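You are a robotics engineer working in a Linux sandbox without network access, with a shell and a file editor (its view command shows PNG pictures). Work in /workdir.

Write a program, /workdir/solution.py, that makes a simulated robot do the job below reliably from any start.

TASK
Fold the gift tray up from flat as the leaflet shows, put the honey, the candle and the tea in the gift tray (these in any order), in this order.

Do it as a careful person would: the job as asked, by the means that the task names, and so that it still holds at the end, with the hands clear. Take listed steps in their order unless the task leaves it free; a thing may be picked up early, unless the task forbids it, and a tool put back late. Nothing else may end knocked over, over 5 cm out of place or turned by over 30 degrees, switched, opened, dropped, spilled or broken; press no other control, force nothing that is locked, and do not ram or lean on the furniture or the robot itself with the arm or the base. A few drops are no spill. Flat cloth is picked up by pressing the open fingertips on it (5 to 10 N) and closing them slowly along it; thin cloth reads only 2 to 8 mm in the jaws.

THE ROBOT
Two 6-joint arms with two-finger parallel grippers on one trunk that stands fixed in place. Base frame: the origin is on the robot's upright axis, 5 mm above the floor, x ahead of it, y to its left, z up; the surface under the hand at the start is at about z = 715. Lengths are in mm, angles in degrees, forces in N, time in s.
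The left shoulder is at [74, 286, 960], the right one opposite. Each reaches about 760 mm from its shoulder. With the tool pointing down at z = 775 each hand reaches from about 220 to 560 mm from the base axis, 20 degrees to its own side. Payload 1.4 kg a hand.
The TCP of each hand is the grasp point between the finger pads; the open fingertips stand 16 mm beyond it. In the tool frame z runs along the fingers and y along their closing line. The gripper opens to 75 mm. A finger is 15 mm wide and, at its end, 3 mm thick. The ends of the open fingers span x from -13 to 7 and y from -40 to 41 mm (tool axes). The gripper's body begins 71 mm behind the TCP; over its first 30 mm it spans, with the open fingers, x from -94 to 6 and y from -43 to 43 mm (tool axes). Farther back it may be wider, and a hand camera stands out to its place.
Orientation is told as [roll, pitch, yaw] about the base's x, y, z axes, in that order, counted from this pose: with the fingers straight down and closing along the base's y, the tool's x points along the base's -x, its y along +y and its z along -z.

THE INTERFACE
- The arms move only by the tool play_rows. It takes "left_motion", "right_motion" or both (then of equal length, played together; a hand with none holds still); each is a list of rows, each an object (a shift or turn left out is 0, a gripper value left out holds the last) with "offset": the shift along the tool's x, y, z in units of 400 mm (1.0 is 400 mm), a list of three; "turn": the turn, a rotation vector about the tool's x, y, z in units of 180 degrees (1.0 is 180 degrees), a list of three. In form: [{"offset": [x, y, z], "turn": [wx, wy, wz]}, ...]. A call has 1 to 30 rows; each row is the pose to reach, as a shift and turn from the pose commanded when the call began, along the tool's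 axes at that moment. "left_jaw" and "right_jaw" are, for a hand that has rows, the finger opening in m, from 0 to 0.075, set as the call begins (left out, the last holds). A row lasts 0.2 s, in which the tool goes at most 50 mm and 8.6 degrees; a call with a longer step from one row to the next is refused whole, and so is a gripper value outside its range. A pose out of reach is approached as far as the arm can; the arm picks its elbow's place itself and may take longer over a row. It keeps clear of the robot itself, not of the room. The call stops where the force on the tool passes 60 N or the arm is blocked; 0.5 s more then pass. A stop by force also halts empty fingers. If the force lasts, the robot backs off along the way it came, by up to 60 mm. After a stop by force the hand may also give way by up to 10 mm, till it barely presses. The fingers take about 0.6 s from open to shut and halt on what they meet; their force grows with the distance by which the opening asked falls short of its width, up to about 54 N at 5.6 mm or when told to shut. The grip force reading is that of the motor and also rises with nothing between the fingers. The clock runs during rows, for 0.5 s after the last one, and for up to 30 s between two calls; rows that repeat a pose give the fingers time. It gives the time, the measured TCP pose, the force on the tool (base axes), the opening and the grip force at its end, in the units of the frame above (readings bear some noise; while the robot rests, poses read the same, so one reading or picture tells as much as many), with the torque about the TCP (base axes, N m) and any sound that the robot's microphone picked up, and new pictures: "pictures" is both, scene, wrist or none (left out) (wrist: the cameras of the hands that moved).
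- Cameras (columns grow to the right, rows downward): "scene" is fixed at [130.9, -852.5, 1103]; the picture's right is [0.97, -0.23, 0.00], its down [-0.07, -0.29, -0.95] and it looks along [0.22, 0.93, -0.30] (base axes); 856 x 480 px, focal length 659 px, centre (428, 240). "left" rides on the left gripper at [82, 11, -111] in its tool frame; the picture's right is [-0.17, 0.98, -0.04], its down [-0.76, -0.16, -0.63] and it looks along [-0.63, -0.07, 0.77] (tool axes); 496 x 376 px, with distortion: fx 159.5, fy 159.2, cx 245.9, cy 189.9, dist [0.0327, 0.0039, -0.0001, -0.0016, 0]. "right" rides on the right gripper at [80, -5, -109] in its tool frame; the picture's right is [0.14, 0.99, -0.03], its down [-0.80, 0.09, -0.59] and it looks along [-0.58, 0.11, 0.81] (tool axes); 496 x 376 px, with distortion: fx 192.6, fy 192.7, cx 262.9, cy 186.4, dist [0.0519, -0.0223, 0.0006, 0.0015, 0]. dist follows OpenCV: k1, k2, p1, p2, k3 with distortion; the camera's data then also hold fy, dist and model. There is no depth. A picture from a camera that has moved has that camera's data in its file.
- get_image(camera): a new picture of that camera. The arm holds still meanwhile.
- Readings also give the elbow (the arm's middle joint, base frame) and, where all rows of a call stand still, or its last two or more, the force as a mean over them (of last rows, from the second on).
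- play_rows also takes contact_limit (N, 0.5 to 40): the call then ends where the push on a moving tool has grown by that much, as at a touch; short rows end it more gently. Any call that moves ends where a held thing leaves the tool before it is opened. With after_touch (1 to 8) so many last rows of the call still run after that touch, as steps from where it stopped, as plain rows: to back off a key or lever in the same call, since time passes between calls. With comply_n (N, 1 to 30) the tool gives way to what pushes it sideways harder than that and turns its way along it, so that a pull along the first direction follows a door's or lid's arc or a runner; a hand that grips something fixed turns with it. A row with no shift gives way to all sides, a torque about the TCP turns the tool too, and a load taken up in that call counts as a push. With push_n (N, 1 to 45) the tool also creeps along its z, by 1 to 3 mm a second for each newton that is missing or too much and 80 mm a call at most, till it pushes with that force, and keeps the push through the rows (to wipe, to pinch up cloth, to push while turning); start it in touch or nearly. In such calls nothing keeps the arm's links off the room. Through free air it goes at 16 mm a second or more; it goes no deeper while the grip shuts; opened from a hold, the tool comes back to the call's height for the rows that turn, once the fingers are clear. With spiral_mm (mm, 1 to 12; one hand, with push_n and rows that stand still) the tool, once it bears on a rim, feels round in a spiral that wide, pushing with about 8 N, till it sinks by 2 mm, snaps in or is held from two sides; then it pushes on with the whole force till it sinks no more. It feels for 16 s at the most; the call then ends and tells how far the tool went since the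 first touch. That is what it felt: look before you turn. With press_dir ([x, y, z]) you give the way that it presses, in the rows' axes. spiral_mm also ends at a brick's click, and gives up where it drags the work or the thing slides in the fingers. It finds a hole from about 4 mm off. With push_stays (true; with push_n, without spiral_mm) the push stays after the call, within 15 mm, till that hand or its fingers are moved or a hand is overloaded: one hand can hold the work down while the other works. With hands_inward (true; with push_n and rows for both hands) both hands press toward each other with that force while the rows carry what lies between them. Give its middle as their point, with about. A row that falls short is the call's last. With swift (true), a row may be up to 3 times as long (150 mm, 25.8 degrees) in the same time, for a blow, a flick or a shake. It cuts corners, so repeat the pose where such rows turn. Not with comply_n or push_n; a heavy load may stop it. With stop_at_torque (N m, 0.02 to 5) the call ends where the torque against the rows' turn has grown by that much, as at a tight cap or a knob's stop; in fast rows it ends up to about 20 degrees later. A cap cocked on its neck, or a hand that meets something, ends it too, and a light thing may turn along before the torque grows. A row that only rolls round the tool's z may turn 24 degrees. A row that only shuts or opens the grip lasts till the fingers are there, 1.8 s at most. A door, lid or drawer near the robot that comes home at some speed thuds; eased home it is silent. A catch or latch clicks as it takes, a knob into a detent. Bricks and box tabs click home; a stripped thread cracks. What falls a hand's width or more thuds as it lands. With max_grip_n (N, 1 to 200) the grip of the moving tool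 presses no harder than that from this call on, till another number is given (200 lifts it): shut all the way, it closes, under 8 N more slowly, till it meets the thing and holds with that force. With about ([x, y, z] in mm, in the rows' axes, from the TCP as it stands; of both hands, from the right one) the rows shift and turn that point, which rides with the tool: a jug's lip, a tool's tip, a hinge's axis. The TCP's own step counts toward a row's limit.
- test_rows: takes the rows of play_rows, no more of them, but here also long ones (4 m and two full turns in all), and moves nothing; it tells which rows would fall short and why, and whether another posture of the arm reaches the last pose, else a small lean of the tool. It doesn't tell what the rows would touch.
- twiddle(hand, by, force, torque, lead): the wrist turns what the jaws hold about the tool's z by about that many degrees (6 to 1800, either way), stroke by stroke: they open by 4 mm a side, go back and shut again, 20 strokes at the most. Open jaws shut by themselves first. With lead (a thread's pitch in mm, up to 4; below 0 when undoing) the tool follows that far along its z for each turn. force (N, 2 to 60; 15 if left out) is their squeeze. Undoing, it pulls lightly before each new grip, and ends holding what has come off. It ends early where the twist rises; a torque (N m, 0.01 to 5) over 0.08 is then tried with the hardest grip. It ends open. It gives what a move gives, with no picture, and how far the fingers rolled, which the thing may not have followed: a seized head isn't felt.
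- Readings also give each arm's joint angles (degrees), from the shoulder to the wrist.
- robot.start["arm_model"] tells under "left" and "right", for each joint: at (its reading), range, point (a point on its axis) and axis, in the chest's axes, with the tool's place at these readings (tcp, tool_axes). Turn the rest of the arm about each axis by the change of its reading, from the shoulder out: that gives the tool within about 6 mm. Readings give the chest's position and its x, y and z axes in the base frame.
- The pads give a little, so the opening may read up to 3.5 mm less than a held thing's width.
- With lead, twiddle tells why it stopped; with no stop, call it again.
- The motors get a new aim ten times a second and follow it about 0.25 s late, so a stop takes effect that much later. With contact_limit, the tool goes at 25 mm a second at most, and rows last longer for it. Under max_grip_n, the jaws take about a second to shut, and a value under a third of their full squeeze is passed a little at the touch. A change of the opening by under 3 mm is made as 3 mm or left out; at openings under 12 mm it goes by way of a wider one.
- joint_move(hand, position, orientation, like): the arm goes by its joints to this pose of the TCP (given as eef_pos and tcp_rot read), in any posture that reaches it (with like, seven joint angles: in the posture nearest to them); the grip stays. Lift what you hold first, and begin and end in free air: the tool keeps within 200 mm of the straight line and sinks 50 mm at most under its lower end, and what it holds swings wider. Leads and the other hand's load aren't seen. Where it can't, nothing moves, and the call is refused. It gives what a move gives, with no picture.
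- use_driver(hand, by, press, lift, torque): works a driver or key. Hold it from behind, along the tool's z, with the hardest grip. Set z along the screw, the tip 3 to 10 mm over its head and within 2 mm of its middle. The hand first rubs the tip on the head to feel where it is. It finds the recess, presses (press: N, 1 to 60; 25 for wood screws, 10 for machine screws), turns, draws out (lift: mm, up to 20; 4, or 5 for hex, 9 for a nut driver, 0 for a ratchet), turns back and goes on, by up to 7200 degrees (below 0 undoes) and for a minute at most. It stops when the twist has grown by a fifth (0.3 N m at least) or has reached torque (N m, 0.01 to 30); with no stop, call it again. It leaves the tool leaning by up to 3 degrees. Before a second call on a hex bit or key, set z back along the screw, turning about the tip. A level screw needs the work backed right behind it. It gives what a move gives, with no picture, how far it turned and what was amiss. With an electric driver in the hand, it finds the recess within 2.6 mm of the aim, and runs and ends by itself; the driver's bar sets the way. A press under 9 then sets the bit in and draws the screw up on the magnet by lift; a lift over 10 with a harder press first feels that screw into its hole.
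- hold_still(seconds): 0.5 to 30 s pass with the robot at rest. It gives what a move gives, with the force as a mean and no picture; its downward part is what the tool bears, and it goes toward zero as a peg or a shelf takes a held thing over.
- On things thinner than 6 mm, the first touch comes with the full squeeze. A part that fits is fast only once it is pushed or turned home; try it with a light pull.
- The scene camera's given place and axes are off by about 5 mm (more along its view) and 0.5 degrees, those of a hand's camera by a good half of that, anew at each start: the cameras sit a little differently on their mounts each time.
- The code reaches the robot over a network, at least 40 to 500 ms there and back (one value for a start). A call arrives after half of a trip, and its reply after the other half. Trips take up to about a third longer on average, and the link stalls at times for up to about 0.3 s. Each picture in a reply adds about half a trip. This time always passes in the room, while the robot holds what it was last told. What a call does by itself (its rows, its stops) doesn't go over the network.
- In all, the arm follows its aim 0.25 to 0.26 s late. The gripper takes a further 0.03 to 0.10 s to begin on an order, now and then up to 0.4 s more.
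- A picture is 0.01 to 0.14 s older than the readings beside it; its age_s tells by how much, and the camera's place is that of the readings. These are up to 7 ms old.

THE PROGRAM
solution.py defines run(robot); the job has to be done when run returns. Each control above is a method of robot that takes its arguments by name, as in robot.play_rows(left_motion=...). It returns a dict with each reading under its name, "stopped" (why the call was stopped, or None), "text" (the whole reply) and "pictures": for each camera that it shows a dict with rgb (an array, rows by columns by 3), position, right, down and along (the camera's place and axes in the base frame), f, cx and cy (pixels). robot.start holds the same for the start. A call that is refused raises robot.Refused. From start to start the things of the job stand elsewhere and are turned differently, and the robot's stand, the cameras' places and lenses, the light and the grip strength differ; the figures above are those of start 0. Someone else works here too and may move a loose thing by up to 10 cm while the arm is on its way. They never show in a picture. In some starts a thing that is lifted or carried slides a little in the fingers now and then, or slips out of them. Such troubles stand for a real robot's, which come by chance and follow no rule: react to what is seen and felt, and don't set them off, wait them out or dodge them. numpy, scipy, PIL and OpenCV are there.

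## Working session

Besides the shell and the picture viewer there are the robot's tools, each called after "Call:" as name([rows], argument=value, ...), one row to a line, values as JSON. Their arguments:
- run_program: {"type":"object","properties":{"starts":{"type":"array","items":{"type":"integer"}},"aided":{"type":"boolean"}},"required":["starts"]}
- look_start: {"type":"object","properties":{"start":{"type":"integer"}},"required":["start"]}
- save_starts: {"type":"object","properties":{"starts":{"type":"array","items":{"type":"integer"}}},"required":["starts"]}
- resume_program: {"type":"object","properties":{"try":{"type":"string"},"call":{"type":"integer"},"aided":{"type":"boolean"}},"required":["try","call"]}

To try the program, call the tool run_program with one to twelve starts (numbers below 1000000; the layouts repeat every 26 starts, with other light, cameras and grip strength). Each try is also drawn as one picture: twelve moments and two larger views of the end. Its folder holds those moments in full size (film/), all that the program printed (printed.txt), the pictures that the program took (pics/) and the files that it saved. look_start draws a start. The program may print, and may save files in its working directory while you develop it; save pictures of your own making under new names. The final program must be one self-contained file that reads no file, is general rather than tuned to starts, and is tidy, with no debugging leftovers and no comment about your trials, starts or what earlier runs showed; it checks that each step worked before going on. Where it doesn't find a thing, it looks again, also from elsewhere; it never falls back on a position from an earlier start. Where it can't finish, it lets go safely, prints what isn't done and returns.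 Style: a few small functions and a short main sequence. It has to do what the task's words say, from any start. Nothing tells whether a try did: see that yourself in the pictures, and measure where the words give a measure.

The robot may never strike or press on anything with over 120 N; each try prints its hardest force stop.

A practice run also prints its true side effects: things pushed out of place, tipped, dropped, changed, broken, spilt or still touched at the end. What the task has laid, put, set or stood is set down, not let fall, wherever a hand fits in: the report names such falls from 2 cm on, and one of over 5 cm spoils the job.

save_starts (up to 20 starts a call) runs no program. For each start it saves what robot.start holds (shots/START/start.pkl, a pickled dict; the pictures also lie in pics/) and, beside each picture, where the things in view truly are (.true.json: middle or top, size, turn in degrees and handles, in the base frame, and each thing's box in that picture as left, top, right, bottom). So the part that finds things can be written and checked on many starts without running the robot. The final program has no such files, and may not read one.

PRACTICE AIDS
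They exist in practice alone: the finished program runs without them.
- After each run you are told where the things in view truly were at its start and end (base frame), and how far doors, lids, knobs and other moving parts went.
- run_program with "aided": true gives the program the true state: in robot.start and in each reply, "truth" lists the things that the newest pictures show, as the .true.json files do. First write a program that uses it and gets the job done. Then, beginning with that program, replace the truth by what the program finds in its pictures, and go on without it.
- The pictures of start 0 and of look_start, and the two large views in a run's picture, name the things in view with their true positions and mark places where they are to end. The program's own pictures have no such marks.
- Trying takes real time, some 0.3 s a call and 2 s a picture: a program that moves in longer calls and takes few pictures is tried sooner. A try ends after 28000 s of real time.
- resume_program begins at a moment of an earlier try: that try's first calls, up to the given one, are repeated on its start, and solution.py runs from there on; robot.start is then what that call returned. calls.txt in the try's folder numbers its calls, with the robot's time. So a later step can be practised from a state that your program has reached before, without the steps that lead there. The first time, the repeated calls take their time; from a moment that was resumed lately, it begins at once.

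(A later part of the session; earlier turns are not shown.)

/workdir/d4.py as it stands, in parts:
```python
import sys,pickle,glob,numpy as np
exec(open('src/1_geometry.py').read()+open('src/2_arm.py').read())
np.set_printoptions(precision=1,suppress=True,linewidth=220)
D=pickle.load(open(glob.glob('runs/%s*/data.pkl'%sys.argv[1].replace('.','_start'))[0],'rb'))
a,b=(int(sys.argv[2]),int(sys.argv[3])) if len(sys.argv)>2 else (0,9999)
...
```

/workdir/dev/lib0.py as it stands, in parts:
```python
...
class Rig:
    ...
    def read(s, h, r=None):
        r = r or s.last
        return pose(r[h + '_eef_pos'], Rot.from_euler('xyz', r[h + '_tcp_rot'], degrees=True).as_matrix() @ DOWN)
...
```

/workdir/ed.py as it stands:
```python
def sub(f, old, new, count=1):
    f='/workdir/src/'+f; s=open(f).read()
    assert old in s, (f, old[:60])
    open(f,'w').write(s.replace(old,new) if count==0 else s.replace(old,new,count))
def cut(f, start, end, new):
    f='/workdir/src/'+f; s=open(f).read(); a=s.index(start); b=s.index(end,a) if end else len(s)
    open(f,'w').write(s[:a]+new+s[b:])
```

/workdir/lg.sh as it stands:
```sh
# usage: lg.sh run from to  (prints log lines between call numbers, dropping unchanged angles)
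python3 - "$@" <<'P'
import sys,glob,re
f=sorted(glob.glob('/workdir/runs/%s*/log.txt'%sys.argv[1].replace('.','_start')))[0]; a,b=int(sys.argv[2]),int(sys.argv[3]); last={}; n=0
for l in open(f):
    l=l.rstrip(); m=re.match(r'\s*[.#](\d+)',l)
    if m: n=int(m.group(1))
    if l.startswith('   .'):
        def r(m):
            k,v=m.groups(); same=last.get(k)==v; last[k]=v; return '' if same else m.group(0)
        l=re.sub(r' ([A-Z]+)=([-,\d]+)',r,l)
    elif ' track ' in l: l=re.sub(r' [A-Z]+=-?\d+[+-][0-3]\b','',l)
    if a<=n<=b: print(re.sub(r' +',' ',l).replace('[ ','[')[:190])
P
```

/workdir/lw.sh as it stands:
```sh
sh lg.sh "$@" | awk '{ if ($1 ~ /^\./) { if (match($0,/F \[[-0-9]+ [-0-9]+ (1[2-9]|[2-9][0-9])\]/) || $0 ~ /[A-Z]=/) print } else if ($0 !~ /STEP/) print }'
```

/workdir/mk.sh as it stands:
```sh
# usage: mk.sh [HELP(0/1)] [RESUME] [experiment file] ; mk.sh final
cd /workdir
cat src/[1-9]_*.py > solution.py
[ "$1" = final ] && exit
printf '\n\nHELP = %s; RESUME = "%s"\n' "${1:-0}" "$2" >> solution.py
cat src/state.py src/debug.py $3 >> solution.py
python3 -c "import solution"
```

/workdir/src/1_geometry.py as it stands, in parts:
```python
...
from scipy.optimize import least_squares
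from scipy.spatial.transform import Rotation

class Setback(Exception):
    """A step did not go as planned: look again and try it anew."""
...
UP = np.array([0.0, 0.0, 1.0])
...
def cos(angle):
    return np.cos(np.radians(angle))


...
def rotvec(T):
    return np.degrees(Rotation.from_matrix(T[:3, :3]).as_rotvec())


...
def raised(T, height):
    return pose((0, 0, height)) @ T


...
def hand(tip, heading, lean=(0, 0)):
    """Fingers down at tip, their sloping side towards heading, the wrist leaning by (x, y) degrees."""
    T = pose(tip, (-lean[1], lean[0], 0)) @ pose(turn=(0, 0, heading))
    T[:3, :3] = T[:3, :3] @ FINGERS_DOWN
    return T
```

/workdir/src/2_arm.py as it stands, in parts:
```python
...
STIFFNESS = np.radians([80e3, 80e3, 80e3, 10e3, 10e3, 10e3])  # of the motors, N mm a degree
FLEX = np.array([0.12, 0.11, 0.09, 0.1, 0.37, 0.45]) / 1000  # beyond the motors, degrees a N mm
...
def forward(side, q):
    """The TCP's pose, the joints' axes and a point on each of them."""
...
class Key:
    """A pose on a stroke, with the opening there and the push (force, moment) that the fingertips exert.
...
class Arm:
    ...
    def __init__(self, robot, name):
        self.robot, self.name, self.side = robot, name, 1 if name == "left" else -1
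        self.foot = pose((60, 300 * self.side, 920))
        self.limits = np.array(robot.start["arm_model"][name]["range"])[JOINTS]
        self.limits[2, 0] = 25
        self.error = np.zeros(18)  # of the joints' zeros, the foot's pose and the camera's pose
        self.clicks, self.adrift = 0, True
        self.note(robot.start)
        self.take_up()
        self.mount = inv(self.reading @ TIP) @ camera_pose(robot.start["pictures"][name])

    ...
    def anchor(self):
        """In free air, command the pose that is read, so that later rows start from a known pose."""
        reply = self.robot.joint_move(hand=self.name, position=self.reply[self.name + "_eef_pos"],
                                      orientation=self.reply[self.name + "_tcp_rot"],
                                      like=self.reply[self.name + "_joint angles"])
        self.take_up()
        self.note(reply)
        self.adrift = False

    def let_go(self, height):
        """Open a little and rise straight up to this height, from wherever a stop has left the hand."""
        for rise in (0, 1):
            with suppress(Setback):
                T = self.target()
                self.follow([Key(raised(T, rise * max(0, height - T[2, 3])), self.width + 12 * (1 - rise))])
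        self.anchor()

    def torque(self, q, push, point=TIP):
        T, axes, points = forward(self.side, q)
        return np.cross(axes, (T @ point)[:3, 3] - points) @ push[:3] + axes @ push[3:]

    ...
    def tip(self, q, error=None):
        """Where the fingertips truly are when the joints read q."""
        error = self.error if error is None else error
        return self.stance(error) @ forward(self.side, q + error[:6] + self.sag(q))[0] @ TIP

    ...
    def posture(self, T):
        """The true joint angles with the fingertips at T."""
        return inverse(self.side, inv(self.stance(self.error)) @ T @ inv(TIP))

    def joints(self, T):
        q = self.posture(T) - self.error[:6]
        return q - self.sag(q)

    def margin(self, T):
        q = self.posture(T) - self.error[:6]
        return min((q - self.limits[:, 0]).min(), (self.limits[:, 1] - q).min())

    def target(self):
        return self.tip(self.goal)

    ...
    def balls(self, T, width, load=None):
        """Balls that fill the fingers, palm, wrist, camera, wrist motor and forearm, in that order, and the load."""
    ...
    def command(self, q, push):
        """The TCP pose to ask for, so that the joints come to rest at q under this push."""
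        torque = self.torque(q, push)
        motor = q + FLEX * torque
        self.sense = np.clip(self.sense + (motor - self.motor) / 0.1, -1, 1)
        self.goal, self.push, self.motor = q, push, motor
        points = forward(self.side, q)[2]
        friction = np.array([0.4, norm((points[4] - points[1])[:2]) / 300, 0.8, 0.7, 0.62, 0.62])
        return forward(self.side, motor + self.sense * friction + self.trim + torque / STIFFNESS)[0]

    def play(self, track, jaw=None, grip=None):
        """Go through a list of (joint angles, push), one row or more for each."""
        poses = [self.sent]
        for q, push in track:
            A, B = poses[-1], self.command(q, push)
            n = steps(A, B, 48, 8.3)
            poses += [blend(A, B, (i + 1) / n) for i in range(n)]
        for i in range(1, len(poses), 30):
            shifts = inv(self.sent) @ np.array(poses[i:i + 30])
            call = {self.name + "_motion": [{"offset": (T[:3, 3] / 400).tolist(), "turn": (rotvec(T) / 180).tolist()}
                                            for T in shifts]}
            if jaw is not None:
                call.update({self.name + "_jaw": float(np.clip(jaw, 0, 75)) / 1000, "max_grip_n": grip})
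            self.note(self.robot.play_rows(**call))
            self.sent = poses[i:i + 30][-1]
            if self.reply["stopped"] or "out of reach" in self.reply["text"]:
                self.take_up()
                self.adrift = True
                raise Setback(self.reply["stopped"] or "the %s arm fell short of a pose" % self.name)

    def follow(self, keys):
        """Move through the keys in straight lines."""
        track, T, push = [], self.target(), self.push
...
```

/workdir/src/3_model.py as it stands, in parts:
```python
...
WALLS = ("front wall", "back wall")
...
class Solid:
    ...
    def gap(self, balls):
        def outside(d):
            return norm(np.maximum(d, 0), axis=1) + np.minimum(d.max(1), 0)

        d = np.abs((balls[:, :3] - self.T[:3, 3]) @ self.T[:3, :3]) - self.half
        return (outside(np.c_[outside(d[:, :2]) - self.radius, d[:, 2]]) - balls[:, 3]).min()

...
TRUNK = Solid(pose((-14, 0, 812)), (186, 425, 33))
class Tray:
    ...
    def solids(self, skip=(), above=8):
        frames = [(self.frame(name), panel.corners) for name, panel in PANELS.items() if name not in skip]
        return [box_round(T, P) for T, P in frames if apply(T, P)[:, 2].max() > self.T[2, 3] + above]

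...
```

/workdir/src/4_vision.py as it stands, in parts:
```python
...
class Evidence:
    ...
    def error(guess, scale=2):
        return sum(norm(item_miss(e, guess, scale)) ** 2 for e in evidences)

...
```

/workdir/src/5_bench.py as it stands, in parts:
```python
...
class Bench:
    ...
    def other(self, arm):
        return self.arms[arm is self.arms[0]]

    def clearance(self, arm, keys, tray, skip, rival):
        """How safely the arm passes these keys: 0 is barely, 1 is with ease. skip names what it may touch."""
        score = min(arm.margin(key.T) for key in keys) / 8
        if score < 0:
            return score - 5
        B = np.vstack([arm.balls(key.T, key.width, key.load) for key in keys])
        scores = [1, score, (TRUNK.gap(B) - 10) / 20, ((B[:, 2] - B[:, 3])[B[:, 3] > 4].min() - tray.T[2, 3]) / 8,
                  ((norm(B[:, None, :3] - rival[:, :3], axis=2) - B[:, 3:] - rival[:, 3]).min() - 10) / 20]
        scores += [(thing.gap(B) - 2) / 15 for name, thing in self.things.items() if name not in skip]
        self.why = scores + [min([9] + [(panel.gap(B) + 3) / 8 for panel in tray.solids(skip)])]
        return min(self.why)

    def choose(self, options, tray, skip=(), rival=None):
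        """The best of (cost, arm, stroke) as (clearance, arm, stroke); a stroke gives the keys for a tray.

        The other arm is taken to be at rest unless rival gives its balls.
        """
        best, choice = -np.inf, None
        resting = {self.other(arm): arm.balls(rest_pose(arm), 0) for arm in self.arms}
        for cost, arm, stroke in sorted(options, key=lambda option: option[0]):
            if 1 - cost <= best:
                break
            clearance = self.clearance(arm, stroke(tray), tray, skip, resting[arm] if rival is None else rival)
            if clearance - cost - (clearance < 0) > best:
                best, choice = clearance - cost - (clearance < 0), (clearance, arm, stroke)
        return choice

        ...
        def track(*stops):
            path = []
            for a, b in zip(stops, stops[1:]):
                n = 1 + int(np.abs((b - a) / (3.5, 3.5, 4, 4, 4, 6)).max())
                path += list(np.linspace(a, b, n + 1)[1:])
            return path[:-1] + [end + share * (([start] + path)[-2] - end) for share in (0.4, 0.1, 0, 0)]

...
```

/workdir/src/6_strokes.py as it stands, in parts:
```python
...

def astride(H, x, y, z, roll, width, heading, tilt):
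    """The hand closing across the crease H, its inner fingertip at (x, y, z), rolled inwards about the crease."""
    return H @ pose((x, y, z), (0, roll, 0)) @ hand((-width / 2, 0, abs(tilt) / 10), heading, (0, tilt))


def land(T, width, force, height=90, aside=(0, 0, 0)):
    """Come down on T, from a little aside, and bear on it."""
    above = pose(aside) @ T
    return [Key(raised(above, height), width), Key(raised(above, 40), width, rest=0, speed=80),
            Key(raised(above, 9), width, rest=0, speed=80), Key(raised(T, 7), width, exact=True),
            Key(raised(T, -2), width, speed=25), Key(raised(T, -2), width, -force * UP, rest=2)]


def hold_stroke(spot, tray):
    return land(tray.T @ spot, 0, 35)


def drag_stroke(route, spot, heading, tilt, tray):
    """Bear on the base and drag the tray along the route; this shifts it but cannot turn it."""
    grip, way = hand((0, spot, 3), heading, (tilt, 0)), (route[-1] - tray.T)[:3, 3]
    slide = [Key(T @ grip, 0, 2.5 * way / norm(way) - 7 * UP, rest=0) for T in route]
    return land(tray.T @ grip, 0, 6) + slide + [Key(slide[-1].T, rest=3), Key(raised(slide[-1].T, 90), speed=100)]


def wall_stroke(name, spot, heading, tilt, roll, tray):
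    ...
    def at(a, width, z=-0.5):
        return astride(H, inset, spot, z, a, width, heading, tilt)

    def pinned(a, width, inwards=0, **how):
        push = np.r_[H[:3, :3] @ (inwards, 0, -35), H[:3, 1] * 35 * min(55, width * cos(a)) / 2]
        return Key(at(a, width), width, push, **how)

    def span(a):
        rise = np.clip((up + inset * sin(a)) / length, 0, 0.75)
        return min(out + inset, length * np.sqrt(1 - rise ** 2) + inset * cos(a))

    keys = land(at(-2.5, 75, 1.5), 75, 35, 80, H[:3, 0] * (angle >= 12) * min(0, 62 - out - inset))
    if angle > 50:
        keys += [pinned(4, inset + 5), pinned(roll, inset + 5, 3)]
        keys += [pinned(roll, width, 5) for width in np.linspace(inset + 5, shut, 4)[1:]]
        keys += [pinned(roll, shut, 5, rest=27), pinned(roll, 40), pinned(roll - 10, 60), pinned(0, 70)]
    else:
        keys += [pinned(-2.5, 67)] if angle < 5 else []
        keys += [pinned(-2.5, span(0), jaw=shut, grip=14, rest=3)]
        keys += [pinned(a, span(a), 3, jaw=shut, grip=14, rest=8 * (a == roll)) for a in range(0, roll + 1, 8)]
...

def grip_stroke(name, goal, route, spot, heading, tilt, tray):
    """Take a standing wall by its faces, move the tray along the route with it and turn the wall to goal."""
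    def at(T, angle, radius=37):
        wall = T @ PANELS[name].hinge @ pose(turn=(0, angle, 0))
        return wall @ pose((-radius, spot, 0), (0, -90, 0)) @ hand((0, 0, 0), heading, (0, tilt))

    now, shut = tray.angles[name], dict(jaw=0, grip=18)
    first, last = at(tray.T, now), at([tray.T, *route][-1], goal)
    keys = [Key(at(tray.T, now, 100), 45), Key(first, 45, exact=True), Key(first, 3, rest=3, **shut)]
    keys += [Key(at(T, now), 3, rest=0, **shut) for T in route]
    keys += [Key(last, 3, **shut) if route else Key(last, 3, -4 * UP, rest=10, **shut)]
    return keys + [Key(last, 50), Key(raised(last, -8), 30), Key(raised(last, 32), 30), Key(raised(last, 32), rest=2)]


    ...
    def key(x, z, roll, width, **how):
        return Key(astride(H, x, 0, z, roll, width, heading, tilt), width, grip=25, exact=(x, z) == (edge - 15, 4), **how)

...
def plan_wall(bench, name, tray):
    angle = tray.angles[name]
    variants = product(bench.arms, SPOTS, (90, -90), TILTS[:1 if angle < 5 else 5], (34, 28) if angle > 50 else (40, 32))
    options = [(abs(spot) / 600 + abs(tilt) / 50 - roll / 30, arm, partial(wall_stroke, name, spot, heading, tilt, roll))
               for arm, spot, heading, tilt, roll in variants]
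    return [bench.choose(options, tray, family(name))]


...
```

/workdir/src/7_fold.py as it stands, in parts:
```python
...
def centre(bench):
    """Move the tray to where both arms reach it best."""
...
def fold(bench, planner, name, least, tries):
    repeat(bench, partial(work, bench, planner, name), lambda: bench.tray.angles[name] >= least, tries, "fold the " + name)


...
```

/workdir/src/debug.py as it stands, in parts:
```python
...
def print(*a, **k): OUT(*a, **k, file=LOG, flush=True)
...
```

```bash
cd /workdir && cat > le.sh <<'E'
sh lg.sh "$@" | grep -E "[LR][OTI]=|PLAN|TEXT|BAD|Trying|Done|END" | sed -E 's/ g [0-9.]+//; s/ [FB]W=[-+0-9]+//g' | cut -c1-130
E
sh le.sh 042.2 294 403; echo; sh le.sh 042.3 330 520 | grep -v "^ \.[0-9]* . .* w [1-9]"
```

```text
#294 t622 PLAN 1.0 r hold_stroke [] + 1.0 l nudge_stroke ['left outer', 0, 90, 0, 5]
 .313 l [-2 216 19] err [-2 -1 4] F [1 6 0] w 0.0 (373,-10,0) LO=4 LT=6 LI=6
 .314 l [-2 212 29] err [-2 -1 1] F [1 6 0] w 0.0 (373,-10,0) LO=6 LT=10 LI=10
 .315 l [-2 207 40] err [-2 0 -1] F [1 6 0] w 0.0 (373,-10,0) LO=9 LT=14 LI=13
 .316 l [-2 198 50] err [-2 -1 -2] F [1 4 0] w 0.0 (373,-10,0) LO=10 LT=24 LI=14
 .317 l [-2 183 59] err [-2 -6 -2] F [0 5 0] w 0.0 (373,-10,0) LO=8 LT=45
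 .318 l [-6 166 65] err [-6 -13 -3] F [2 -1 -1] w 0.0 (373,-10,0) LT=20 LI=-1
#322 t671 PLAN 0.3 r hold_stroke [] + 0.9 l end_stroke ['left outer', 90, -20, 28]
 .341 l [-4 209 5] err [-4 4 -2] F [2 3 -1] w 0.0 (373,-10,0) LT=18
 .342 l [-4 203 19] err [-4 13 -4] F [-2 5 1] w 0.0 (373,-10,0) LT=29 LI=3
 .343 l [-3 178 43] err [-3 8 -3] F [-2 3 -1] w 0.0 (373,-10,0) LO=4 LT=50 LI=11
 .344 l [-4 149 62] err [-4 7 -3] F [-1 3 -2] w 0.0 (373,-10,0) LO=19 LT=70 LI=10
 .345 l [-4 112 68] err [-4 6 -2] F [-3 3 1] w 0.0 (373,-10,0) LBE=83 LO=43 LT=84 LI=9
 .346 l [-4 87 68] err [-4 3 -2] F [-3 3 1] w 0.0 (373,-9,0) LFE=86 LBE=86 LO=65 LT=83 LI=8
 .347 l [-2 95 61] err [-2 -1 2] F [-1 0 3] w 64.9 (373,-9,0) LFE=88 LBE=88 LO=83 LT=76 LI=6
 .348 l [-2 94 45] err [-2 -1 3] F [-2 0 5] w 65.1 (373,-9,0) LO=81 LT=92 LI=11
 .349 l [-2 81 30] err [-2 -6 5] F [-3 2 4] w 45.3 (373,-9,0) LFE=94 LBE=90 LO=90 LT=99 LI=22
 .350 l [0 89 25] err [0 -3 6] F [-1 0 8] w 32.7 (373,-9,0) LFE=91 LBE=89 LT=98 LI=41 RBE=75
 .351 l [1 92 19] err [1 -3 -2] F [-1 3 -1] w 39.3 (373,-9,0) LFE=90 LBE=90 LT=99 LI=52
 .352 l [2 96 21] err [2 0 0] F [1 0 0] w 30.1 (373,-9,0) LFE=93 LBE=92 LT=88 LI=72
 .353 l [2 98 23] err [2 0 4] F [-1 1 2] w 18.2 (373,-9,0) LFE=92 LT=73 LI=96
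 .354 l [3 101 23] err [3 1 5] F [0 -2 3] w 8.7 (374,-9,0) LFE=89 LBE=89 LT=68 LI=111
 .355 l [1 100 22] err [1 -1 4] F [-2 5 4] w 10.8 (374,-9,0) LFE=90 LBE=90 LT=76 LI=104
#356 TEXT heard: click, click
 .356 l [1 101 22] err [1 -2 3] F [-3 8 3] w 13.8 (374,-9,0) LT=82 LI=98
 .357 l [1 103 22] err [1 -2 2] F [-2 9 4] w 16.8 (374,-9,0) LT=85 LI=94
 .358 l [0 107 22] err [1 0 1] F [2 -1 -2] w 39.8 (374,-9,0) LFE=89 LBE=89 LO=89 LI=93
#362 track (374,-9,0) d[5. 2. -0.6] 1.9 tilt0 LFE=89-5 LBE=89-7 LT=85+4 LI=93-63
#362 t739 PLAN 1.0 l hold_stroke [] + 1.0 r nudge_stroke ['right outer', 0, -90, 0, 5]
#367 track (374,-9,0) d[-0.7 -1.4 -0.1] 1.4 tilt0 LT=85+4
#376 track (374,-9,0) d[0.1 2.4 -0.4] 1.3 tilt0 LT=85+4
 .382 r [-3 -215 17] err [-3 1 2] F [1 -6 -1] w 0.0 (374,-9,0) RO=3 RT=6 RI=6
 .383 r [-2 -212 29] err [-2 1 0] F [2 -6 -1] w 0.0 (374,-9,0) RO=5 RT=11 RI=10
 .384 r [-2 -207 38] err [-2 0 -2] F [0 -6 0] w 0.0 (374,-9,0) RO=7 RT=14 RI=13
 .385 r [-2 -194 51] err [-2 5 -1] F [0 -5 0] w 0.0 (374,-9,0) RO=5 RT=35 RI=14
 .386 r [-3 -178 58] err [-3 11 -3] F [1 -3 0] w 0.0 (374,-9,0) RO=4 RT=54
 .387 r [-3 -172 61] err [-3 6 -7] F [0 -2 -1] w 0.0 (374,-9,0) RO=5 RT=60 RI=13
 .388 r [-2 -166 63] err [-2 1 -10] F [1 -1 0] w 0.0 (374,-9,0) RO=6 RT=66 RI=12
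 .389 r [0 -168 99] err [0 1 1] F [0 1 -2] w 0.0 (374,-9,0) RT=33
#391 track (374,-9,0) d[1. -1.6 -0.5] 0.9 tilt0 LT=85+4 RO=6-6
#391 t789 PLAN 0.8 l hold_stroke [] + 0.8 r end_stroke ['right outer', -90, 0, 28]
#396 track (374,-9,0) d[1.4 2.3 1. ] 1.3 tilt0 LT=85+4

#333 t708 PLAN 1.0 r hold_stroke [] + 1.0 l nudge_stroke ['left outer', 0, 90, 0, 5]
 .353 l [1 215 12] err [1 -2 -3] F [-1 7 -2] w 0.0 (370,105,-8) LO=3 LT=3 LI=3
 .354 l [1 212 25] err [1 -1 -4] F [0 6 -2] w 0.0 (370,105,-8) LO=5 LT=8 LI=7
 .355 l [1 207 36] err [1 0 -5] F [-1 6 0] w 0.0 (370,105,-8) LO=7 LT=12 LI=11
 .356 l [1 201 46] err [1 2 -6] F [-1 6 1] w 0.0 (370,105,-8) LO=10 LT=16 LI=14
 .357 l [1 180 57] err [1 -9 -4] F [0 4 1] w 0.0 (370,105,-8) LO=3 LT=50
 .358 l [1 169 60] err [1 -9 -8] F [1 4 0] w 0.0 (370,105,-8) LT=62 LI=13
 .359 l [1 162 63] err [1 -4 -10] F [2 2 -2] w 0.0 (370,105,-8) LO=4 LT=69 LI=12
 .360 l [3 170 99] err [3 1 1] F [-1 -1 0] w 0.0 (370,105,-8) LT=34
#362 t757 PLAN 1.0 r hold_stroke [] + 1.0 l end_stroke ['left outer', 90, 0, 42]
 .384 l [-4 188 20] err [-4 -2 -2] F [2 2 -2] w 0.0 (370,105,-8) LO=2 LT=35
 .385 l [-6 168 42] err [-6 -1 -2] F [2 2 -2] w 0.0 (370,105,-8) LO=10 LT=52 LI=4
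 .386 l [-6 145 61] err [-6 4 -3] F [4 3 -1] w 0.0 (370,105,-8) LO=27 LT=62 LI=6
 .387 l [-6 110 68] err [-6 4 0] F [4 3 1] w 0.0 (370,105,-8) LBE=85 LO=51 LT=74 LI=8
 .388 l [-7 84 67] err [-7 1 0] F [2 1 0] w 0.0 (370,105,-8) LFE=88 LBE=87 LO=73 LT=73
#398 TEXT heard: click, click
#404 track (370,105,-8) d[1.2 0.4 1.2] -0.2 tilt0 LFE=89-4 LBE=89-7 LT=85+4 LI=93-4
#404 t826 PLAN 1.0 l hold_stroke [] + 0.9 r nudge_stroke ['right outer', 10, -90, 0, 5]
#409 track (371,105,-8) d[0.1 -0.4 1. ] -0.1 tilt0 LT=85+4 LI=93-4
#417 track (371,105,-8) d[-1.7 1.6 0.9] -0.1 tilt0 LT=85+4 LI=93-4
 .424 r [-10 -217 4] err [0 1 5] F [1 -9 0] w 0.0 (370,106,-8) RT=1 RI=1
 .425 r [-11 -215 21] err [-1 2 6] F [3 -3 -1] w 0.0 (370,106,-8) RO=5 RT=6 RI=5
 .426 r [-11 -211 33] err [0 2 4] F [4 -2 0] w 0.0 (370,106,-8) RO=8 RT=9 RI=9
#434 track (370,106,-8) d[1.3 -1.4 0.1] -0.8 tilt0 LT=85+4 LI=93-4
#434 t878 PLAN 1.0 l hold_stroke [] + 1.0 r nudge_stroke ['right outer', 10, -90, 0, 5]
#436 track (370,106,-8) d[-0.7 0.1 -0.7] -0.6 tilt0 LT=85+4 LI=93-4
 .443 r [-9 -216 5] err [1 2 6] F [1 -9 -1] w 0.0 (370,107,-8) RT=1 RI=1
 .444 r [-10 -214 21] err [0 3 6] F [3 -4 0] w 0.0 (369,107,-8) RO=5 RT=5 RI=5
 .445 r [-10 -210 32] err [0 3 4] F [4 -2 0] w 0.0 (369,107,-8) RO=7 RT=8 RI=8
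#453 track (369,107,-8) d[1.8 -1.2 -0.8] -1.0 tilt0 LT=85+4 LI=93-4
#453 t907 PLAN 1.0 l hold_stroke [] + 0.9 r nudge_stroke ['right outer', 10, -90, 0, 5]
#455 track (369,107,-8) d[-0.2 0.1 -0.9] -0.8 tilt0 LT=85+4 LI=93-4
 .462 r [-10 -216 5] err [0 2 6] F [0 -10 -1] w 0.0 (369,107,-9) RT=1 RI=1
 .463 r [-10 -214 21] err [0 2 6] F [3 -4 -2] w 0.0 (369,108,-9) RO=5 RT=5 RI=5
 .464 r [-11 -211 32] err [-1 2 4] F [4 -2 -1] w 0.0 (369,108,-9) RO=7 RT=8 RI=8
#472 track (369,108,-9) d[1.8 -1. -1.2] -0.4 tilt0 LT=85+4 LI=93-4
#472 t936 PLAN 1.0 l hold_stroke [] + 0.8 r nudge_stroke ['right outer', 10, -90, 0, 5]
#474 track (369,108,-9) d[-0.8 0.2 -1. ] -0.2 tilt0 LT=85+4 LI=93-4
 .482 r [-10 -215 21] err [0 2 6] F [3 -4 0] w 0.0 (369,108,-9) RO=4 RT=5 RI=5
 .483 r [-10 -211 33] err [0 2 5] F [3 -2 0] w 0.0 (368,108,-9) RO=7 RT=9 RI=8
#491 track (368,108,-9) d[2.8 -0.8 -1. ] -0.6 tilt0 LT=85+4 LI=93-4
#491 t965 PLAN 1.0 l hold_stroke [] + 0.8 r nudge_stroke ['right outer', 10, -90, 0, 5]
#493 track (368,108,-9) d[0. 0.7 -0.9] -0.3 tilt0 LT=85+4 LI=93-4
 .500 r [-10 -217 5] err [0 1 6] F [0 -9 0] w 0.0 (368,108,-9) RT=1 RI=1
 .501 r [-11 -215 21] err [-1 2 6] F [3 -4 -2] w 0.0 (368,108,-9) RO=5 RT=5 RI=5
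 .502 r [-10 -211 33] err [0 2 5] F [4 -2 -2] w 0.0 (368,109,-9) RO=8 RT=9 RI=8
 .503 r [-10 -207 42] err [0 0 2] F [4 -1 0] w 0.0 (368,109,-9) RO=10 RT=12 RI=11
 .504 r [-11 -202 51] err [-1 -3 -1] F [4 -2 0] w 0.0 (368,109,-9) RO=14 RT=13 RI=12
 .505 r [-10 -198 55] err [0 -8 -6] F [1 -5 0] w 0.0 (368,109,-9) RT=17 RI=14
 .506 r [-10 -187 61] err [0 -9 -7] F [1 -3 0] w 0.0 (368,109,-9) RO=10 RT=35
 .507 r [-10 -174 64] err [0 -8 -9] F [1 -3 1] w 0.0 (368,109,-9) RO=5 RT=55 RI=13
 .508 r [-5 -167 99] err [5 2 1] F [0 0 -2] w 0.0 (368,109,-9) RT=25 RI=-1
#510 track (368,109,-9) d[1.7 -2.3 -0.4] -0.6 tilt0 LT=85+4 LI=93-4 RO=5-6 RT=25-25 RI=-1+29
#510 t994 PLAN 0.5 l hold_stroke [] + 0.3 r end_stroke ['right outer', -90, 0, 42]
#515 track (368,109,-9) d[-0. 2.9 0.7] -0.2 tilt0 LT=85+4 LI=93-4 RT=25-25 RI=-1+29
```

```bash
cd /workdir && python3 - <<'E'
import pickle
s=pickle.load(open('shots/0/start.pkl','rb')); print(s['arm_model']['left']['range'])
from ed import *
cut('2_arm.py', "    def let_go(self, height):", "    def torque(", '''    def let_go(self, height):
        """Stop pushing, open a little and rise straight up to this height, from wherever a stop has left the hand."""
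        for rise in (0, 1):
            self.anchor()
            with suppress(Setback):
                T = self.target()
                self.follow([Key(raised(T, rise * max(0, height - T[2, 3])), self.width + 16 * (1 - rise))])
        self.anchor()

''')
sub('2_arm.py', '"""In free air, command the pose that is read,', '"""Command the pose that is read,')
sub('2_arm.py', '''    def margin(self, T):
        q = self.posture(T) - self.error[:6]
''', '''    def strained(self, key):
        """Where the fingertips would go if nothing bore the key's push."""
        q = self.joints(key.T)
        return self.tip(q + self.torque(q, key.push) * (FLEX + 1 / STIFFNESS))

    def margin(self, T):
        q = self.posture(T) - self.error[:6]
''')
sub('2_arm.py', '''        return forward(self.side, motor + self.sense * friction + self.trim + torque / STIFFNESS)[0]
''', '''        aim = motor + self.sense * friction + self.trim + torque / STIFFNESS
        return forward(self.side, np.clip(aim, *(self.limits + (1, -1)).T))[0]
''')
sub('2_arm.py', '''                self.adrift = True
                raise Setback(self.reply["stopped"] or "the %s arm fell short of a pose" % self.name)
''', '''                self.adrift = True
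                if "held thing" in self.reply["text"] and norm(track[-1][1][:3]) > 10:  # only card slid on a pad
                    return self.play(track[-1:] * len(track), jaw, grip)
                raise Setback(self.reply["stopped"] or "the %s arm fell short of a pose" % self.name)
''')
cut('5_bench.py', "        score = min(arm.margin(key.T) for key in keys) / 8", "    def choose(", '''        aims = [(arm.strained(key), key.width) for key in keys if key.push.any()]
        score = min([arm.margin(key.T) for key in keys] + [arm.margin(T) + 5 for T, _ in aims]) / 8
        if score < 0:
            return score - 5
        B = np.vstack([arm.balls(key.T, key.width, key.load) for key in keys])
        A = np.vstack([B] + [arm.balls(*aim) for aim in aims])
        scores = [1, score, (TRUNK.gap(A) - 10) / 20, ((B[:, 2] - B[:, 3])[B[:, 3] > 4].min() - tray.T[2, 3]) / 8,
                  ((cdist(A[:, :3], rival[:, :3]) - A[:, 3:] - rival[:, 3]).min() - 10) / 20]
        scores += [(thing.gap(B) - 2) / 15 for name, thing in self.things.items() if name not in skip]
        self.why = scores + [min([9] + [(panel.gap(B) + 3) / 8 for panel in tray.solids(skip)])]
        return min(self.why)

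''')
sub('1_geometry.py', "from scipy.spatial.transform", "from scipy.spatial.distance import cdist\nfrom scipy.spatial.transform")
sub('6_strokes.py', '''    return land(tray.T @ spot, 0, 35)
''', '''    """Bear on the base at one end and brace it against the hand that works at the other."""
    keys = land(tray.T @ spot, 0, 32)
    return keys + [Key(keys[-1].T, 0, keys[-1].push[:3] - 2 * np.sign(spot[1, 3]) * tray.T[:3, 1])]
''')
sub('6_strokes.py', "2.5 * way / norm(way) - 7 * UP", "1.8 * way / norm(way) - 7 * UP")
cut('6_strokes.py', "    def pinned(a, width, inwards=0, **how):", "    def span(a):", '''    def pinned(a, width, share=1, **how):
        moment = PIN * width * cos(a) / 2 - np.interp(width, (20, 70), (250, 60))
        return Key(at(a, width), width, np.r_[-PIN * UP, H[:3, 1] * share * moment], **how)

''')
cut('6_strokes.py', "    keys = land(at(-2.5, 75, 1.5), 75, 35, 80,", "def grip_stroke", '''    keys = land(at(-2.5, 75, 1.5), 75, PIN, 80, H[:3, 0] * (angle >= 12) * min(0, 62 - out - inset))
    if angle > 50:
        keys += [pinned(4, inset + 5), pinned(roll, inset + 5)]
        keys += [pinned(roll, width) for width in np.linspace(inset + 5, shut, 4)[1:]]
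        keys += [pinned(roll, shut, rest=27), pinned(roll, 40), pinned(roll - 10, 60), pinned(0, 70)]
    else:
        pinch = dict(jaw=shut, grip=PINCH)
        keys += [pinned(-2.5, 67, 0.4)] if angle < 5 else []
        keys += [pinned(-2.5, span(0), 0.4, rest=3, **pinch)]
        keys += [pinned(a, span(a), rest=8 * (a == roll), **pinch) for a in range(0, roll + 1, 8)]
        keys += [Key(at(a, 75), 75, -10 * UP, rest=a == 0, speed=80) for a in (roll, roll / 2, 0)]
    return keys + [Key(keys[-1].T, keys[-1].width), Key(raised(keys[-1].T, 80), keys[-1].width, speed=100)]


''')
sub('6_strokes.py', "def astride(", "PIN, PINCH = 22, 12\n\n\ndef astride(")
sub('6_strokes.py', "(34, 28) if angle > 50", "(30, 26) if angle > 50")
E
cat > exp.py <<'E'
def experiment(b):
    for wall in WALLS:
        fold(b, plan_wall, wall, 78, 6)
        centre(b)
E
sh mk.sh 1 042_start1/s39 exp.py
```

```text
[[-148.0, 173.0], [-88.0, 118.0], [0.0, 0.0], [2.0, 175.0], [-88.0, 88.0], [2.0, 178.0], [-118.0, 118.0]]
```

Call:
resume_program(try="042_start1", call=39, aided=true)

```text
start 1: the program ran to its end; ended at 499 s after 188 calls; force stops 0; side effects: none; picture: runs/046_start1/film.png
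truly, at the start (base frame, mm): gift tray middle [331.0, 6.0, 728.0], turned -126.0 degrees; honey middle [536.0, 274.0, 757.0], turned 123.0 degrees; gift tray inside top [334.0, 3.0, 729.0], turned -126.0 degrees; candle middle [203.0, -351.0, 762.0], turned 82.0 degrees; tea middle [441.0, -353.0, 762.0], turned 138.0 degrees; gift tray right back ear middle [328.0, -153.0, 728.0], turned to 0.0 degrees (shut 90.0, open 0.0); gift tray front wall middle [256.0, 61.0, 728.0], turned to 0.0 degrees (shut 90.0, open 0.0); gift tray right front ear middle [180.0, -44.0, 728.0], turned to 0.0 degrees (shut 90.0, open 0.0); gift tray right outer wall middle [254.0, -99.0, 728.0], turned to 0.0 degrees (shut 90.0, open 0.0); gift tray left front ear middle [333.0, 164.0, 728.0], turned to 0.0 degrees (shut 90.0, open 0.0); gift tray left outer wall middle [408.0, 110.0, 728.0], turned to 0.0 degrees (shut 90.0, open 0.0); gift tray back wall middle [406.0, -50.0, 728.0], turned to 0.0 degrees (shut 90.0, open 0.0); gift tray right wall top middle [236.0, -123.0, 728.0], turned to 0.0 degrees (shut 90.0, open 0.0); gift tray right inner wall middle [219.0, -147.0, 728.0], turned to 0.0 degrees (shut 90.0, open 0.0); gift tray left wall top middle [425.0, 134.0, 728.0], turned to 0.0 degrees (shut 90.0, open 0.0); gift tray left back ear middle [481.0, 56.0, 728.0], turned to 0.0 degrees (shut 90.0, open 0.0)
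truly, at the end (base frame, mm): gift tray middle [346.0, -9.0, 728.0], turned -95.0 degrees; honey middle [536.0, 274.0, 757.0], turned 123.0 degrees; gift tray inside top [350.0, -10.0, 729.0], turned -95.0 degrees; candle middle [203.0, -351.0, 762.0], turned 82.0 degrees; tea middle [441.0, -353.0, 762.0], turned 138.0 degrees; gift tray back wall middle [438.0, -17.0, 728.0], turned to 0.1 degrees (shut 90.0, open 0.0); gift tray front wall middle [274.0, -3.0, 754.0], turned to 78.5 degrees (shut 90.0, open 0.0); gift tray right outer wall middle [335.0, -139.0, 728.0], turned to 0.1 degrees (shut 90.0, open 0.0); gift tray right back ear middle [426.0, -146.0, 728.0], turned to 0.1 degrees (shut 90.0, open 0.0); gift tray left outer wall middle [357.0, 120.0, 728.0], turned to 0.1 degrees (shut 90.0, open 0.0); gift tray left back ear middle [448.0, 112.0, 728.0], turned to 0.4 degrees (shut 90.0, open 0.0); gift tray right front ear middle [263.0, -132.0, 752.0], turned to 0.2 degrees (shut 90.0, open 0.0); gift tray left front ear middle [285.0, 126.0, 752.0], turned to 0.2 degrees (shut 90.0, open 0.0); gift tray right wall top middle [332.0, -169.0, 728.0], turned to 0.0 degrees (shut 90.0, open 0.0); gift tray left wall top middle [359.0, 150.0, 728.0], turned to -0.0 degrees (shut 90.0, open 0.0); gift tray right inner wall middle [330.0, -198.0, 728.0], turned to -0.0 degrees (shut 90.0, open 0.0)
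truly, parts that move: gift tray right back ear turns from 90 (shut) to 0 (open) degrees: 0 at the start, 0 to 0.1 on the way, 0.1 at the end; gift tray front wall turns from 90 (shut) to 0 (open) degrees: 0 at the start, 0 to 139.1 on the way, 78.5 at the end; gift tray right front ear turns from 90 (shut) to 0 (open) degrees: 0 at the start, -9.3 to 0.2 on the way, 0.2 at the end; gift tray right outer wall turns from 90 (shut) to 0 (open) degrees: 0 at the start, 0 to 0.2 on the way, 0.1 at the end; gift tray left front ear turns from 90 (shut) to 0 (open) degrees: 0 at the start, -9.3 to 0.2 on the way, 0.2 at the end; gift tray left outer wall turns from 90 (shut) to 0 (open) degrees: 0 at the start, 0 to 0.4 on the way, 0.1 at the end; gift tray back wall turns from 90 (shut) to 0 (open) degrees: 0 at the start, 0 to 0.6 on the way, 0.1 at the end; gift tray right wall top turns from 90 (shut) to 0 (open) degrees: 0 at the start, 0 to 0 on the way, 0 at the end
#55 BAD
#71 BAD
#125 BAD
#210 BAD
END calls 227 time 498.1 cpu 20
```

```bash
cd /workdir && sh lw.sh 046 0 999 | cut -c1-130
```

```text
#39 t86 PLAN 0.7 r wall_stroke ['front wall', 35, 90, 0, 40]
#41 track (331,6,-36) d[1.3 2.6 1.3] 2.2 tilt0
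 .47 r [-91 40 6] err [-3 5 7] F [1 -3 28] w 74.2 g 0.1 (331,6,-36)
 .48 r [-89 40 6] err [-5 5 7] F [-2 2 24] w 67.5 g 1.4 (328,8,-36)
 .49 r [-89 41 6] err [-4 6 7] F [-1 -2 25] w 66.9 g 11.4 (328,8,-36)
 .50 r [-85 39 27] err [-10 4 5] F [-2 2 24] w 51.5 g 5.6 (331,7,-37) FW=47
 .51 r [-93 39 4] err [-5 4 3] F [-1 -4 11] w 75.0 g 0.0 (339,-1,-37) FW=22
#55 track (340,-1,-37) d[2.9 3.3 0.5] 2.1 tilt0 LFE=0+55
#55 BAD
#55 t118 PLAN 1.0 r wall_stroke ['front wall', 35, 90, 0, 40]
#57 track (340,-1,-37) d[0.7 3.9 2.1] 2.5 tilt0
 .64 r [-86 43 5] err [-4 8 6] F [2 0 27] w 74.8 g 0.0 (340,-1,-37)
 .65 r [-85 43 5] err [-4 8 6] F [-2 -1 26] w 66.1 g 12.5 (337,2,-37)
 .66 r [-75 44 25] err [-7 9 5] F [-2 -1 22] w 44.2 g 12.6 (349,-4,-39) FW=70
 .67 r [-85 45 2] err [-3 10 1] F [0 -2 10] w 75.0 g 0.0 (354,-8,-38) FW=36
#71 track (354,-8,-39) d[0.9 4.8 2.1] 2.5 tilt0 LFE=0-50
#71 BAD
#71 t154 PLAN 1.0 r wall_stroke ['front wall', 0, 90, 0, 40]
#73 track (354,-8,-39) d[0.3 4.2 0.8] 3.0 tilt0
 .80 r [-79 7 6] err [-3 7 7] F [1 -2 26] w 74.5 g 0.0 (354,-8,-39)
 .81 r [-77 7 5] err [-2 7 6] F [-1 -1 27] w 62.7 g 6.0 (350,-5,-39) FW=40
 .82 r [-56 8 12] err [5 8 -7] F [-1 -1 20] w 12.0 g 2.8 (352,-6,-39) FW=130
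 .83 r [-81 6 3] err [-4 6 2] F [-1 -1 12] w 74.8 g 0.1 (358,-11,-39) FW=69
#87 track (359,-11,-39) d[3. 2.3 0.3] 2.2 tilt0 LFE=0+6
#87 t188 PLAN 1.0 r wall_stroke ['front wall', 0, 90, 0, 30]
#89 track (359,-11,-39) d[0.6 2.1 0.2] 2.6 tilt0 LFE=0+4
 .96 r [-54 7 6] err [0 7 6] F [0 -3 30] w 75.0 g 0.1 (359,-11,-39)
 .97 r [-42 11 9] err [2 11 6] F [-2 -1 27] w 54.9 g 0.1 (363,-9,-39) FW=84
 .98 r [-37 12 21] err [3 12 6] F [-2 -3 25] w 54.0 g 0.1 (363,-9,-39) FW=105
 .99 r [-35 12 18] err [1 12 6] F [-3 -1 25] w 43.4 g 0.0 (362,-8,-39) FW=117
 .100 r [-32 12 16] err [-1 12 7] F [-2 0 26] w 32.5 g 0.2 (363,-8,-39) FW=134
 .101 r [-32 12 14] err [-6 13 7] F [-3 1 27] w 22.7 g 7.4 (368,-13,-40) FW=139 LFE=-9 RFE=-9
 .102 r [-32 13 14] err [-6 13 7] F [-2 2 26] w 22.7 g 7.3 (368,-13,-40)
 .103 r [-38 13 18] err [-4 13 7] F [1 3 21] w 38.6 g 0.1 (370,-14,-40) FW=110
 .104 r [-46 13 18] err [-1 13 7] F [1 0 22] w 59.1 g 0.1 (373,-16,-40) FW=82
 .105 r [-52 13 8] err [-1 13 7] F [1 -2 19] w 70.0 g 0.1 (375,-17,-40)
#109 track (375,-17,-41) d[5.3 4. -0.4] 2.5 tilt0 FW=82-4
#109 t233 PLAN 1.0 l grip_stroke ['front wall', np.float64(78.04546629605447), 0, -90, 0]
#112 track (375,-17,-41) d[0.2 1.9 -0.7] 2.2 tilt0
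 .118 l [-74 0 36] err [-2 0 -2] F [1 -1 0] w 2.5 g 19.2 (372,-14,-41) FW=81
 .119 l [-59 -44 36] err [-5 -2 -2] F [3 -1 0] w 2.5 g 18.6 (372,-16,-5) FW=78
#125 track (373,-16,-4) d[-3. 4.6 1.3] -1.2 tilt0 FW=78+5 RFE=0-14
#125 BAD
#125 t273 PLAN 1.0 l wall_stroke ['back wall', -70, 90, 0, 40]
#127 track (373,-16,-4) d[2.1 2.8 0.6] 1.7 tilt0
 .134 l [88 67 3] err [0 -3 4] F [2 -2 27] w 74.5 g 0.1 (371,-15,-5)
 .135 l [87 65 6] err [4 -5 6] F [4 -2 20] w 69.4 g 16.5 (371,-14,-5)
 .136 l [89 67 4] err [3 -3 5] F [-4 1 25] w 68.0 g 8.2 (371,-14,-5)
 .137 l [60 69 9] err [-15 -1 -12] F [0 0 16] w 11.5 g 0.1 (371,-11,-5)
#142 track (374,-14,-4) d[0.9 1.6 1.4] 1.6 tilt0
#142 t310 PLAN 1.0 l wall_stroke ['back wall', -70, 90, 0, 40]
#144 track (374,-14,-4) d[2.8 2.7 1.6] 1.9 tilt0
 .151 l [90 68 3] err [2 -2 3] F [2 -2 27] w 74.8 g 0.1 (372,-13,-5)
 .152 l [89 65 5] err [5 -5 6] F [5 -1 22] w 68.6 g 9.9 (374,-13,-5)
 .153 l [90 65 4] err [4 -5 4] F [0 2 25] w 67.5 g 19.1 (374,-13,-5)
 .154 l [58 71 9] err [-17 1 -13] F [-1 -1 16] w 13.7 g 0.0 (369,-7,-5)
 .155 l [93 70 3] err [5 0 2] F [-1 1 12] w 74.8 g 0.0 (374,-12,-4)
#159 track (372,-11,-4) d[1.3 1.4 1.5] 1.5 tilt0
#159 t347 PLAN 1.0 l wall_stroke ['back wall', -70, 90, 0, 40]
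#161 track (372,-11,-4) d[2. 2.9 1.8] 1.8 tilt0
 .168 l [87 69 2] err [-1 -1 3] F [-4 1 27] w 74.5 g 0.0 (372,-11,-4)
 .169 l [86 67 5] err [2 -3 5] F [5 -3 20] w 68.6 g 12.2 (369,-11,-4)
 .170 l [87 69 3] err [2 -1 4] F [-2 1 25] w 66.9 g 12.9 (369,-11,-4)
 .171 l [57 73 7] err [-18 3 -15] F [0 -1 18] w 11.8 g 0.0 (367,-7,-5)
 .172 l [89 72 1] err [1 2 0] F [-2 1 12] w 74.8 g 0.0 (368,-10,-4)
#176 track (368,-10,-4) d[-0.4 2.1 1.8] 1.8 tilt0
#176 t385 PLAN 1.0 l wall_stroke ['back wall', -35, 90, 0, 40]
#178 track (368,-10,-4) d[1.2 0.7 2.3] 2.0 tilt0
 .185 l [86 37 2] err [-2 2 3] F [-3 0 27] w 74.5 g 0.1 (367,-10,-4)
 .186 l [86 34 4] err [2 -1 5] F [2 0 21] w 68.0 g 8.1 (365,-9,-4)
 .187 l [87 35 2] err [2 0 3] F [3 -2 26] w 63.8 g 8.9 (364,-10,-4)
 .188 l [59 37 9] err [-16 2 -13] F [1 0 17] w 13.7 g 0.0 (359,-6,-5)
 .189 l [91 35 2] err [3 0 1] F [-2 3 12] w 74.8 g 0.0 (360,-11,-4)
#193 track (359,-11,-4) d[2.5 3.8 3.1] 1.9 tilt0
#193 t421 PLAN 1.0 l wall_stroke ['back wall', -35, 90, 0, 40]
#195 track (359,-11,-4) d[1.6 0.5 2.9] 1.7 tilt0
 .202 l [89 31 2] err [2 -4 3] F [0 1 26] w 74.2 g 0.0 (358,-11,-4)
 .203 l [88 31 4] err [4 -5 5] F [4 -2 19] w 68.9 g 9.0 (358,-10,-4)
 .204 l [89 31 3] err [4 -4 3] F [0 0 24] w 64.7 g 13.3 (357,-10,-4)
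 .205 l [61 33 8] err [-15 -2 -13] F [0 0 16] w 14.0 g 0.2 (352,-7,-5)
#210 track (351,-10,-5) d[1.6 3.5 3.3] 2.6 tilt0 BW=0+58 LBE=0+49 RBE=0+58
#210 BAD
#210 t458 PLAN 1.0 l wall_stroke ['back wall', -35, 90, 0, 40]
#212 track (351,-10,-5) d[1. 0.5 1.1] 2.2 tilt0 LBE=0+6
 .219 l [88 35 3] err [0 0 4] F [-4 1 28] w 73.9 g 0.2 (350,-10,-5)
 .220 l [89 32 5] err [5 -3 6] F [4 -1 21] w 69.2 g 12.4 (350,-10,-5)
 .221 l [90 33 4] err [5 -2 5] F [0 1 25] w 66.9 g 15.7 (350,-10,-5)
 .222 l [59 36 9] err [-16 1 -13] F [0 0 16] w 11.2 g 0.0 (345,-5,-6)
#227 track (346,-9,-5) d[2.4 3.1 2.1] 2.1 tilt0
Traceback (most recent call last):
 File "solution.py", line 1551, in run
 experiment(Bench(spy)) if 'experiment' in globals() else main(spy)
 ~~~~~~~~~~^^^^^^^^^^^^
 File "solution.py", line 1558, in experiment
 fold(b, plan_wall, wall, 78, 6)
 ~~~~^^^^^^^^^^^^^^^^^^^^^^^^^^^
 File "solution.py", line 1260, in fold
 repeat(bench, partial(work, bench, planner, name), lambda: bench.tray.angles[name] >= least, tries, "fold the " + name)
 ~~~~~~^^^^^^^^^^^^^^^^^^^^^^^^^^^^^^^^^^^^^^^^^^^^^^^^^^^^^^^^^^^^^^^^^^^^^^^^^^^^^^^^^^^^^^^^^^^^^^^^^^^^^^^^^^^^^^^^^
 File "solution.py", line 1256, in repeat
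 raise GivenUp(what)
<run_path>.GivenUp: fold the back wall

END calls 227 time 498.1 cpu 20
```

```bash
cd /workdir && cat > d5.py <<'E'
import sys,pickle,glob,numpy as np
exec(open('src/1_geometry.py').read()+open('src/2_arm.py').read())
np.set_printoptions(precision=1,suppress=True,linewidth=220)
D=pickle.load(open(glob.glob('runs/%s*/data.pkl'%sys.argv[1].replace('.','_start'))[0],'rb'))
want=[int(x) for x in sys.argv[2].split(',')]
for d in D:
    if d['n'] not in want: continue
    T,axes,points=forward(d['side'],d['q']); G=forward(d['side'],d['motor'])[0]; W=inv(d['tray'])[:3,:3]
    print(d['n'],'rot',W@rotvec(T@inv(G)),'M',W@d['M']*10,'F',W@d['F'],'q',d['q'].round(),'q-motor',d['q']-d['motor'],d['sense'].round().astype(int))
E
python3 d5.py 046 46,47,48,49,133,134,135,136,184,185,186,187,218,219,220,221 | sed 's/  */ /g'; grep -A1 "^error" runs/042_start1/log.txt | head -2
```

```text
46 rot [ 0.5 -0.1 -0. ] M [-0.2 0.3 0.5] F [0.4 1. 1.7] q [59. 65. 57. 61. 92. 3.] q-motor [ 0.1 -0.5 0.4 -0.4 0.1 0.1] [ 1 1 1 -1 1 0]
47 rot [1.4 0.3 0.1] M [ 1.2 4.9 -0.2] F [ 1.1 -2.5 27.9] q [59. 66. 57. 61. 91. 3.] q-motor [ 0.1 -1.2 0.4 -0.6 -0.3 0. ] [ 1 1 1 -1 1 1]
48 rot [ 1.6 0.3 -0.2] M [ 0.1 -5.9 -0.1] F [-2.3 1.8 23.9] q [59. 65. 57. 61. 91. 3.] q-motor [ 0.3 -1.2 0.5 -0.9 -0.3 0.5] [-1 0 1 -1 0 -1]
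49 rot [ 1.7 0.4 -0.1] M [ 0.4 -6.5 -0.1] F [-1.1 -2.2 24.7] q [59. 65. 58. 60. 91. 3.] q-motor [ 0.3 -1.3 0.7 -1.1 -0.4 0.4] [ 0 0 0 -1 0 0]
133 rot [ 0.2 0.1 -0.2] M [-0.3 -0.6 0. ] F [-1.9 1.6 3.2] q [ 36. 68. 52. 61. 89. -56.] q-motor [ 0.1 0.4 -0.7 0.5 0.1 -0.2] [ 0 1 1 -1 1 -1]
134 rot [-0.6 -0.6 -0.4] M [2.2 8.6 0.1] F [ 2.3 -2.3 27.2] q [ 37. 68. 54. 60. 88. -56.] q-motor [ 0.2 -1.1 1. -0.8 -0.2 -0.2] [ 0 1 1 -1 -1 -1]
135 rot [-1.1 -1. -0.5] M [ 1.9 7.2 -0.5] F [ 3.7 -2.4 19.8] q [ 37. 67. 56. 59. 88. -56.] q-motor [ 0.1 -1.2 0.5 -0.8 -0.4 -0.4] [ 1 -1 1 -1 -1 1]
136 rot [-0.8 -0.6 -0.4] M [ 0.1 0.4 -0.6] F [-3.7 0.8 25.1] q [ 37. 68. 54. 60. 88. -56.] q-motor [-0. -0.6 -0.3 -0.1 -0.3 -0.4] [ 0 1 -1 1 0 0]
184 rot [0.7 0.6 0. ] M [-0.9 -1.9 -0.1] F [-4.2 2.3 4.4] q [ 40. 71. 46. 64. 89. -52.] q-motor [-0.1 -0.8 2.1 -0.5 0.2 -0. ] [-1 1 1 -1 1 -1]
185 rot [0.2 0. 0. ] M [-2.3 -9.2 -0.2] F [-2.7 0. 26.6] q [ 40. 72. 46. 65. 88. -52.] q-motor [ 0. -0.9 1.2 -0.1 0.1 0. ] [-1 1 1 -1 -1 -1]
186 rot [-0.5 -0.8 -0.2] M [ 1.5 7.2 -0.4] F [ 2. 0.1 21. ] q [ 40. 71. 48. 63. 88. -52.] q-motor [-0. -1. 0.7 -0.7 0.1 -0.2] [ 1 -1 1 -1 -1 1]
187 rot [ 0.7 -0.4 0. ] M [-0.3 5.4 -0.2] F [ 3.4 -2. 25.6] q [ 40. 73. 45. 65. 89. -52.] q-motor [ 0.2 0.7 -1.9 1.4 0.7 0.2] [ 0 1 -1 1 0 0]
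218 rot [ 0.3 0.5 -0.1] M [-0.1 -0.6 0. ] F [-3.8 4.3 2.5] q [ 41. 67. 55. 60. 89. -52.] q-motor [-0.2 -0.5 1.3 -0.1 -0.1 -0.2] [-1 1 1 -1 -1 -1]
219 rot [-0.3 -0.4 -0.2] M [-1.6 -9.4 0. ] F [-4. 0.9 27.9] q [ 41. 67. 55. 60. 88. -52.] q-motor [ 0. -1. 0.9 -0.4 0. -0.1] [-1 1 1 -1 -1 -1]
220 rot [-0.9 -1. -0.4] M [ 0.8 7.6 -0.7] F [ 4.1 -1.3 20.8] q [ 41. 66. 56. 58. 88. -52.] q-motor [-0.1 -0.9 0.2 -0.7 -0. -0.4] [ 1 -1 1 -1 0 1]
221 rot [-0.4 -0.5 -0.3] M [ 0.4 5.6 -0.2] F [-0.1 1. 24.9] q [ 41. 68. 54. 60. 88. -52.] q-motor [-0.1 0. -1.4 0.7 0. -0.4] [ 0 1 -1 1 0 0]
error [-2.3 -0.8  0.2  1.  -0.7 -2.5  0.4 -1.8 -1.3  0.2 -0.9  0.3  0.5  2.   0.7  0.3 -0.  -0. ]
error [ 1.5  0.3 -0.5 -3.8 -0.1  1.8 -0.4  1.8  1.3  0.2 -1.1  0.2 -0.3  5.2  1.3 -0.  -0.2 -0.1]
```

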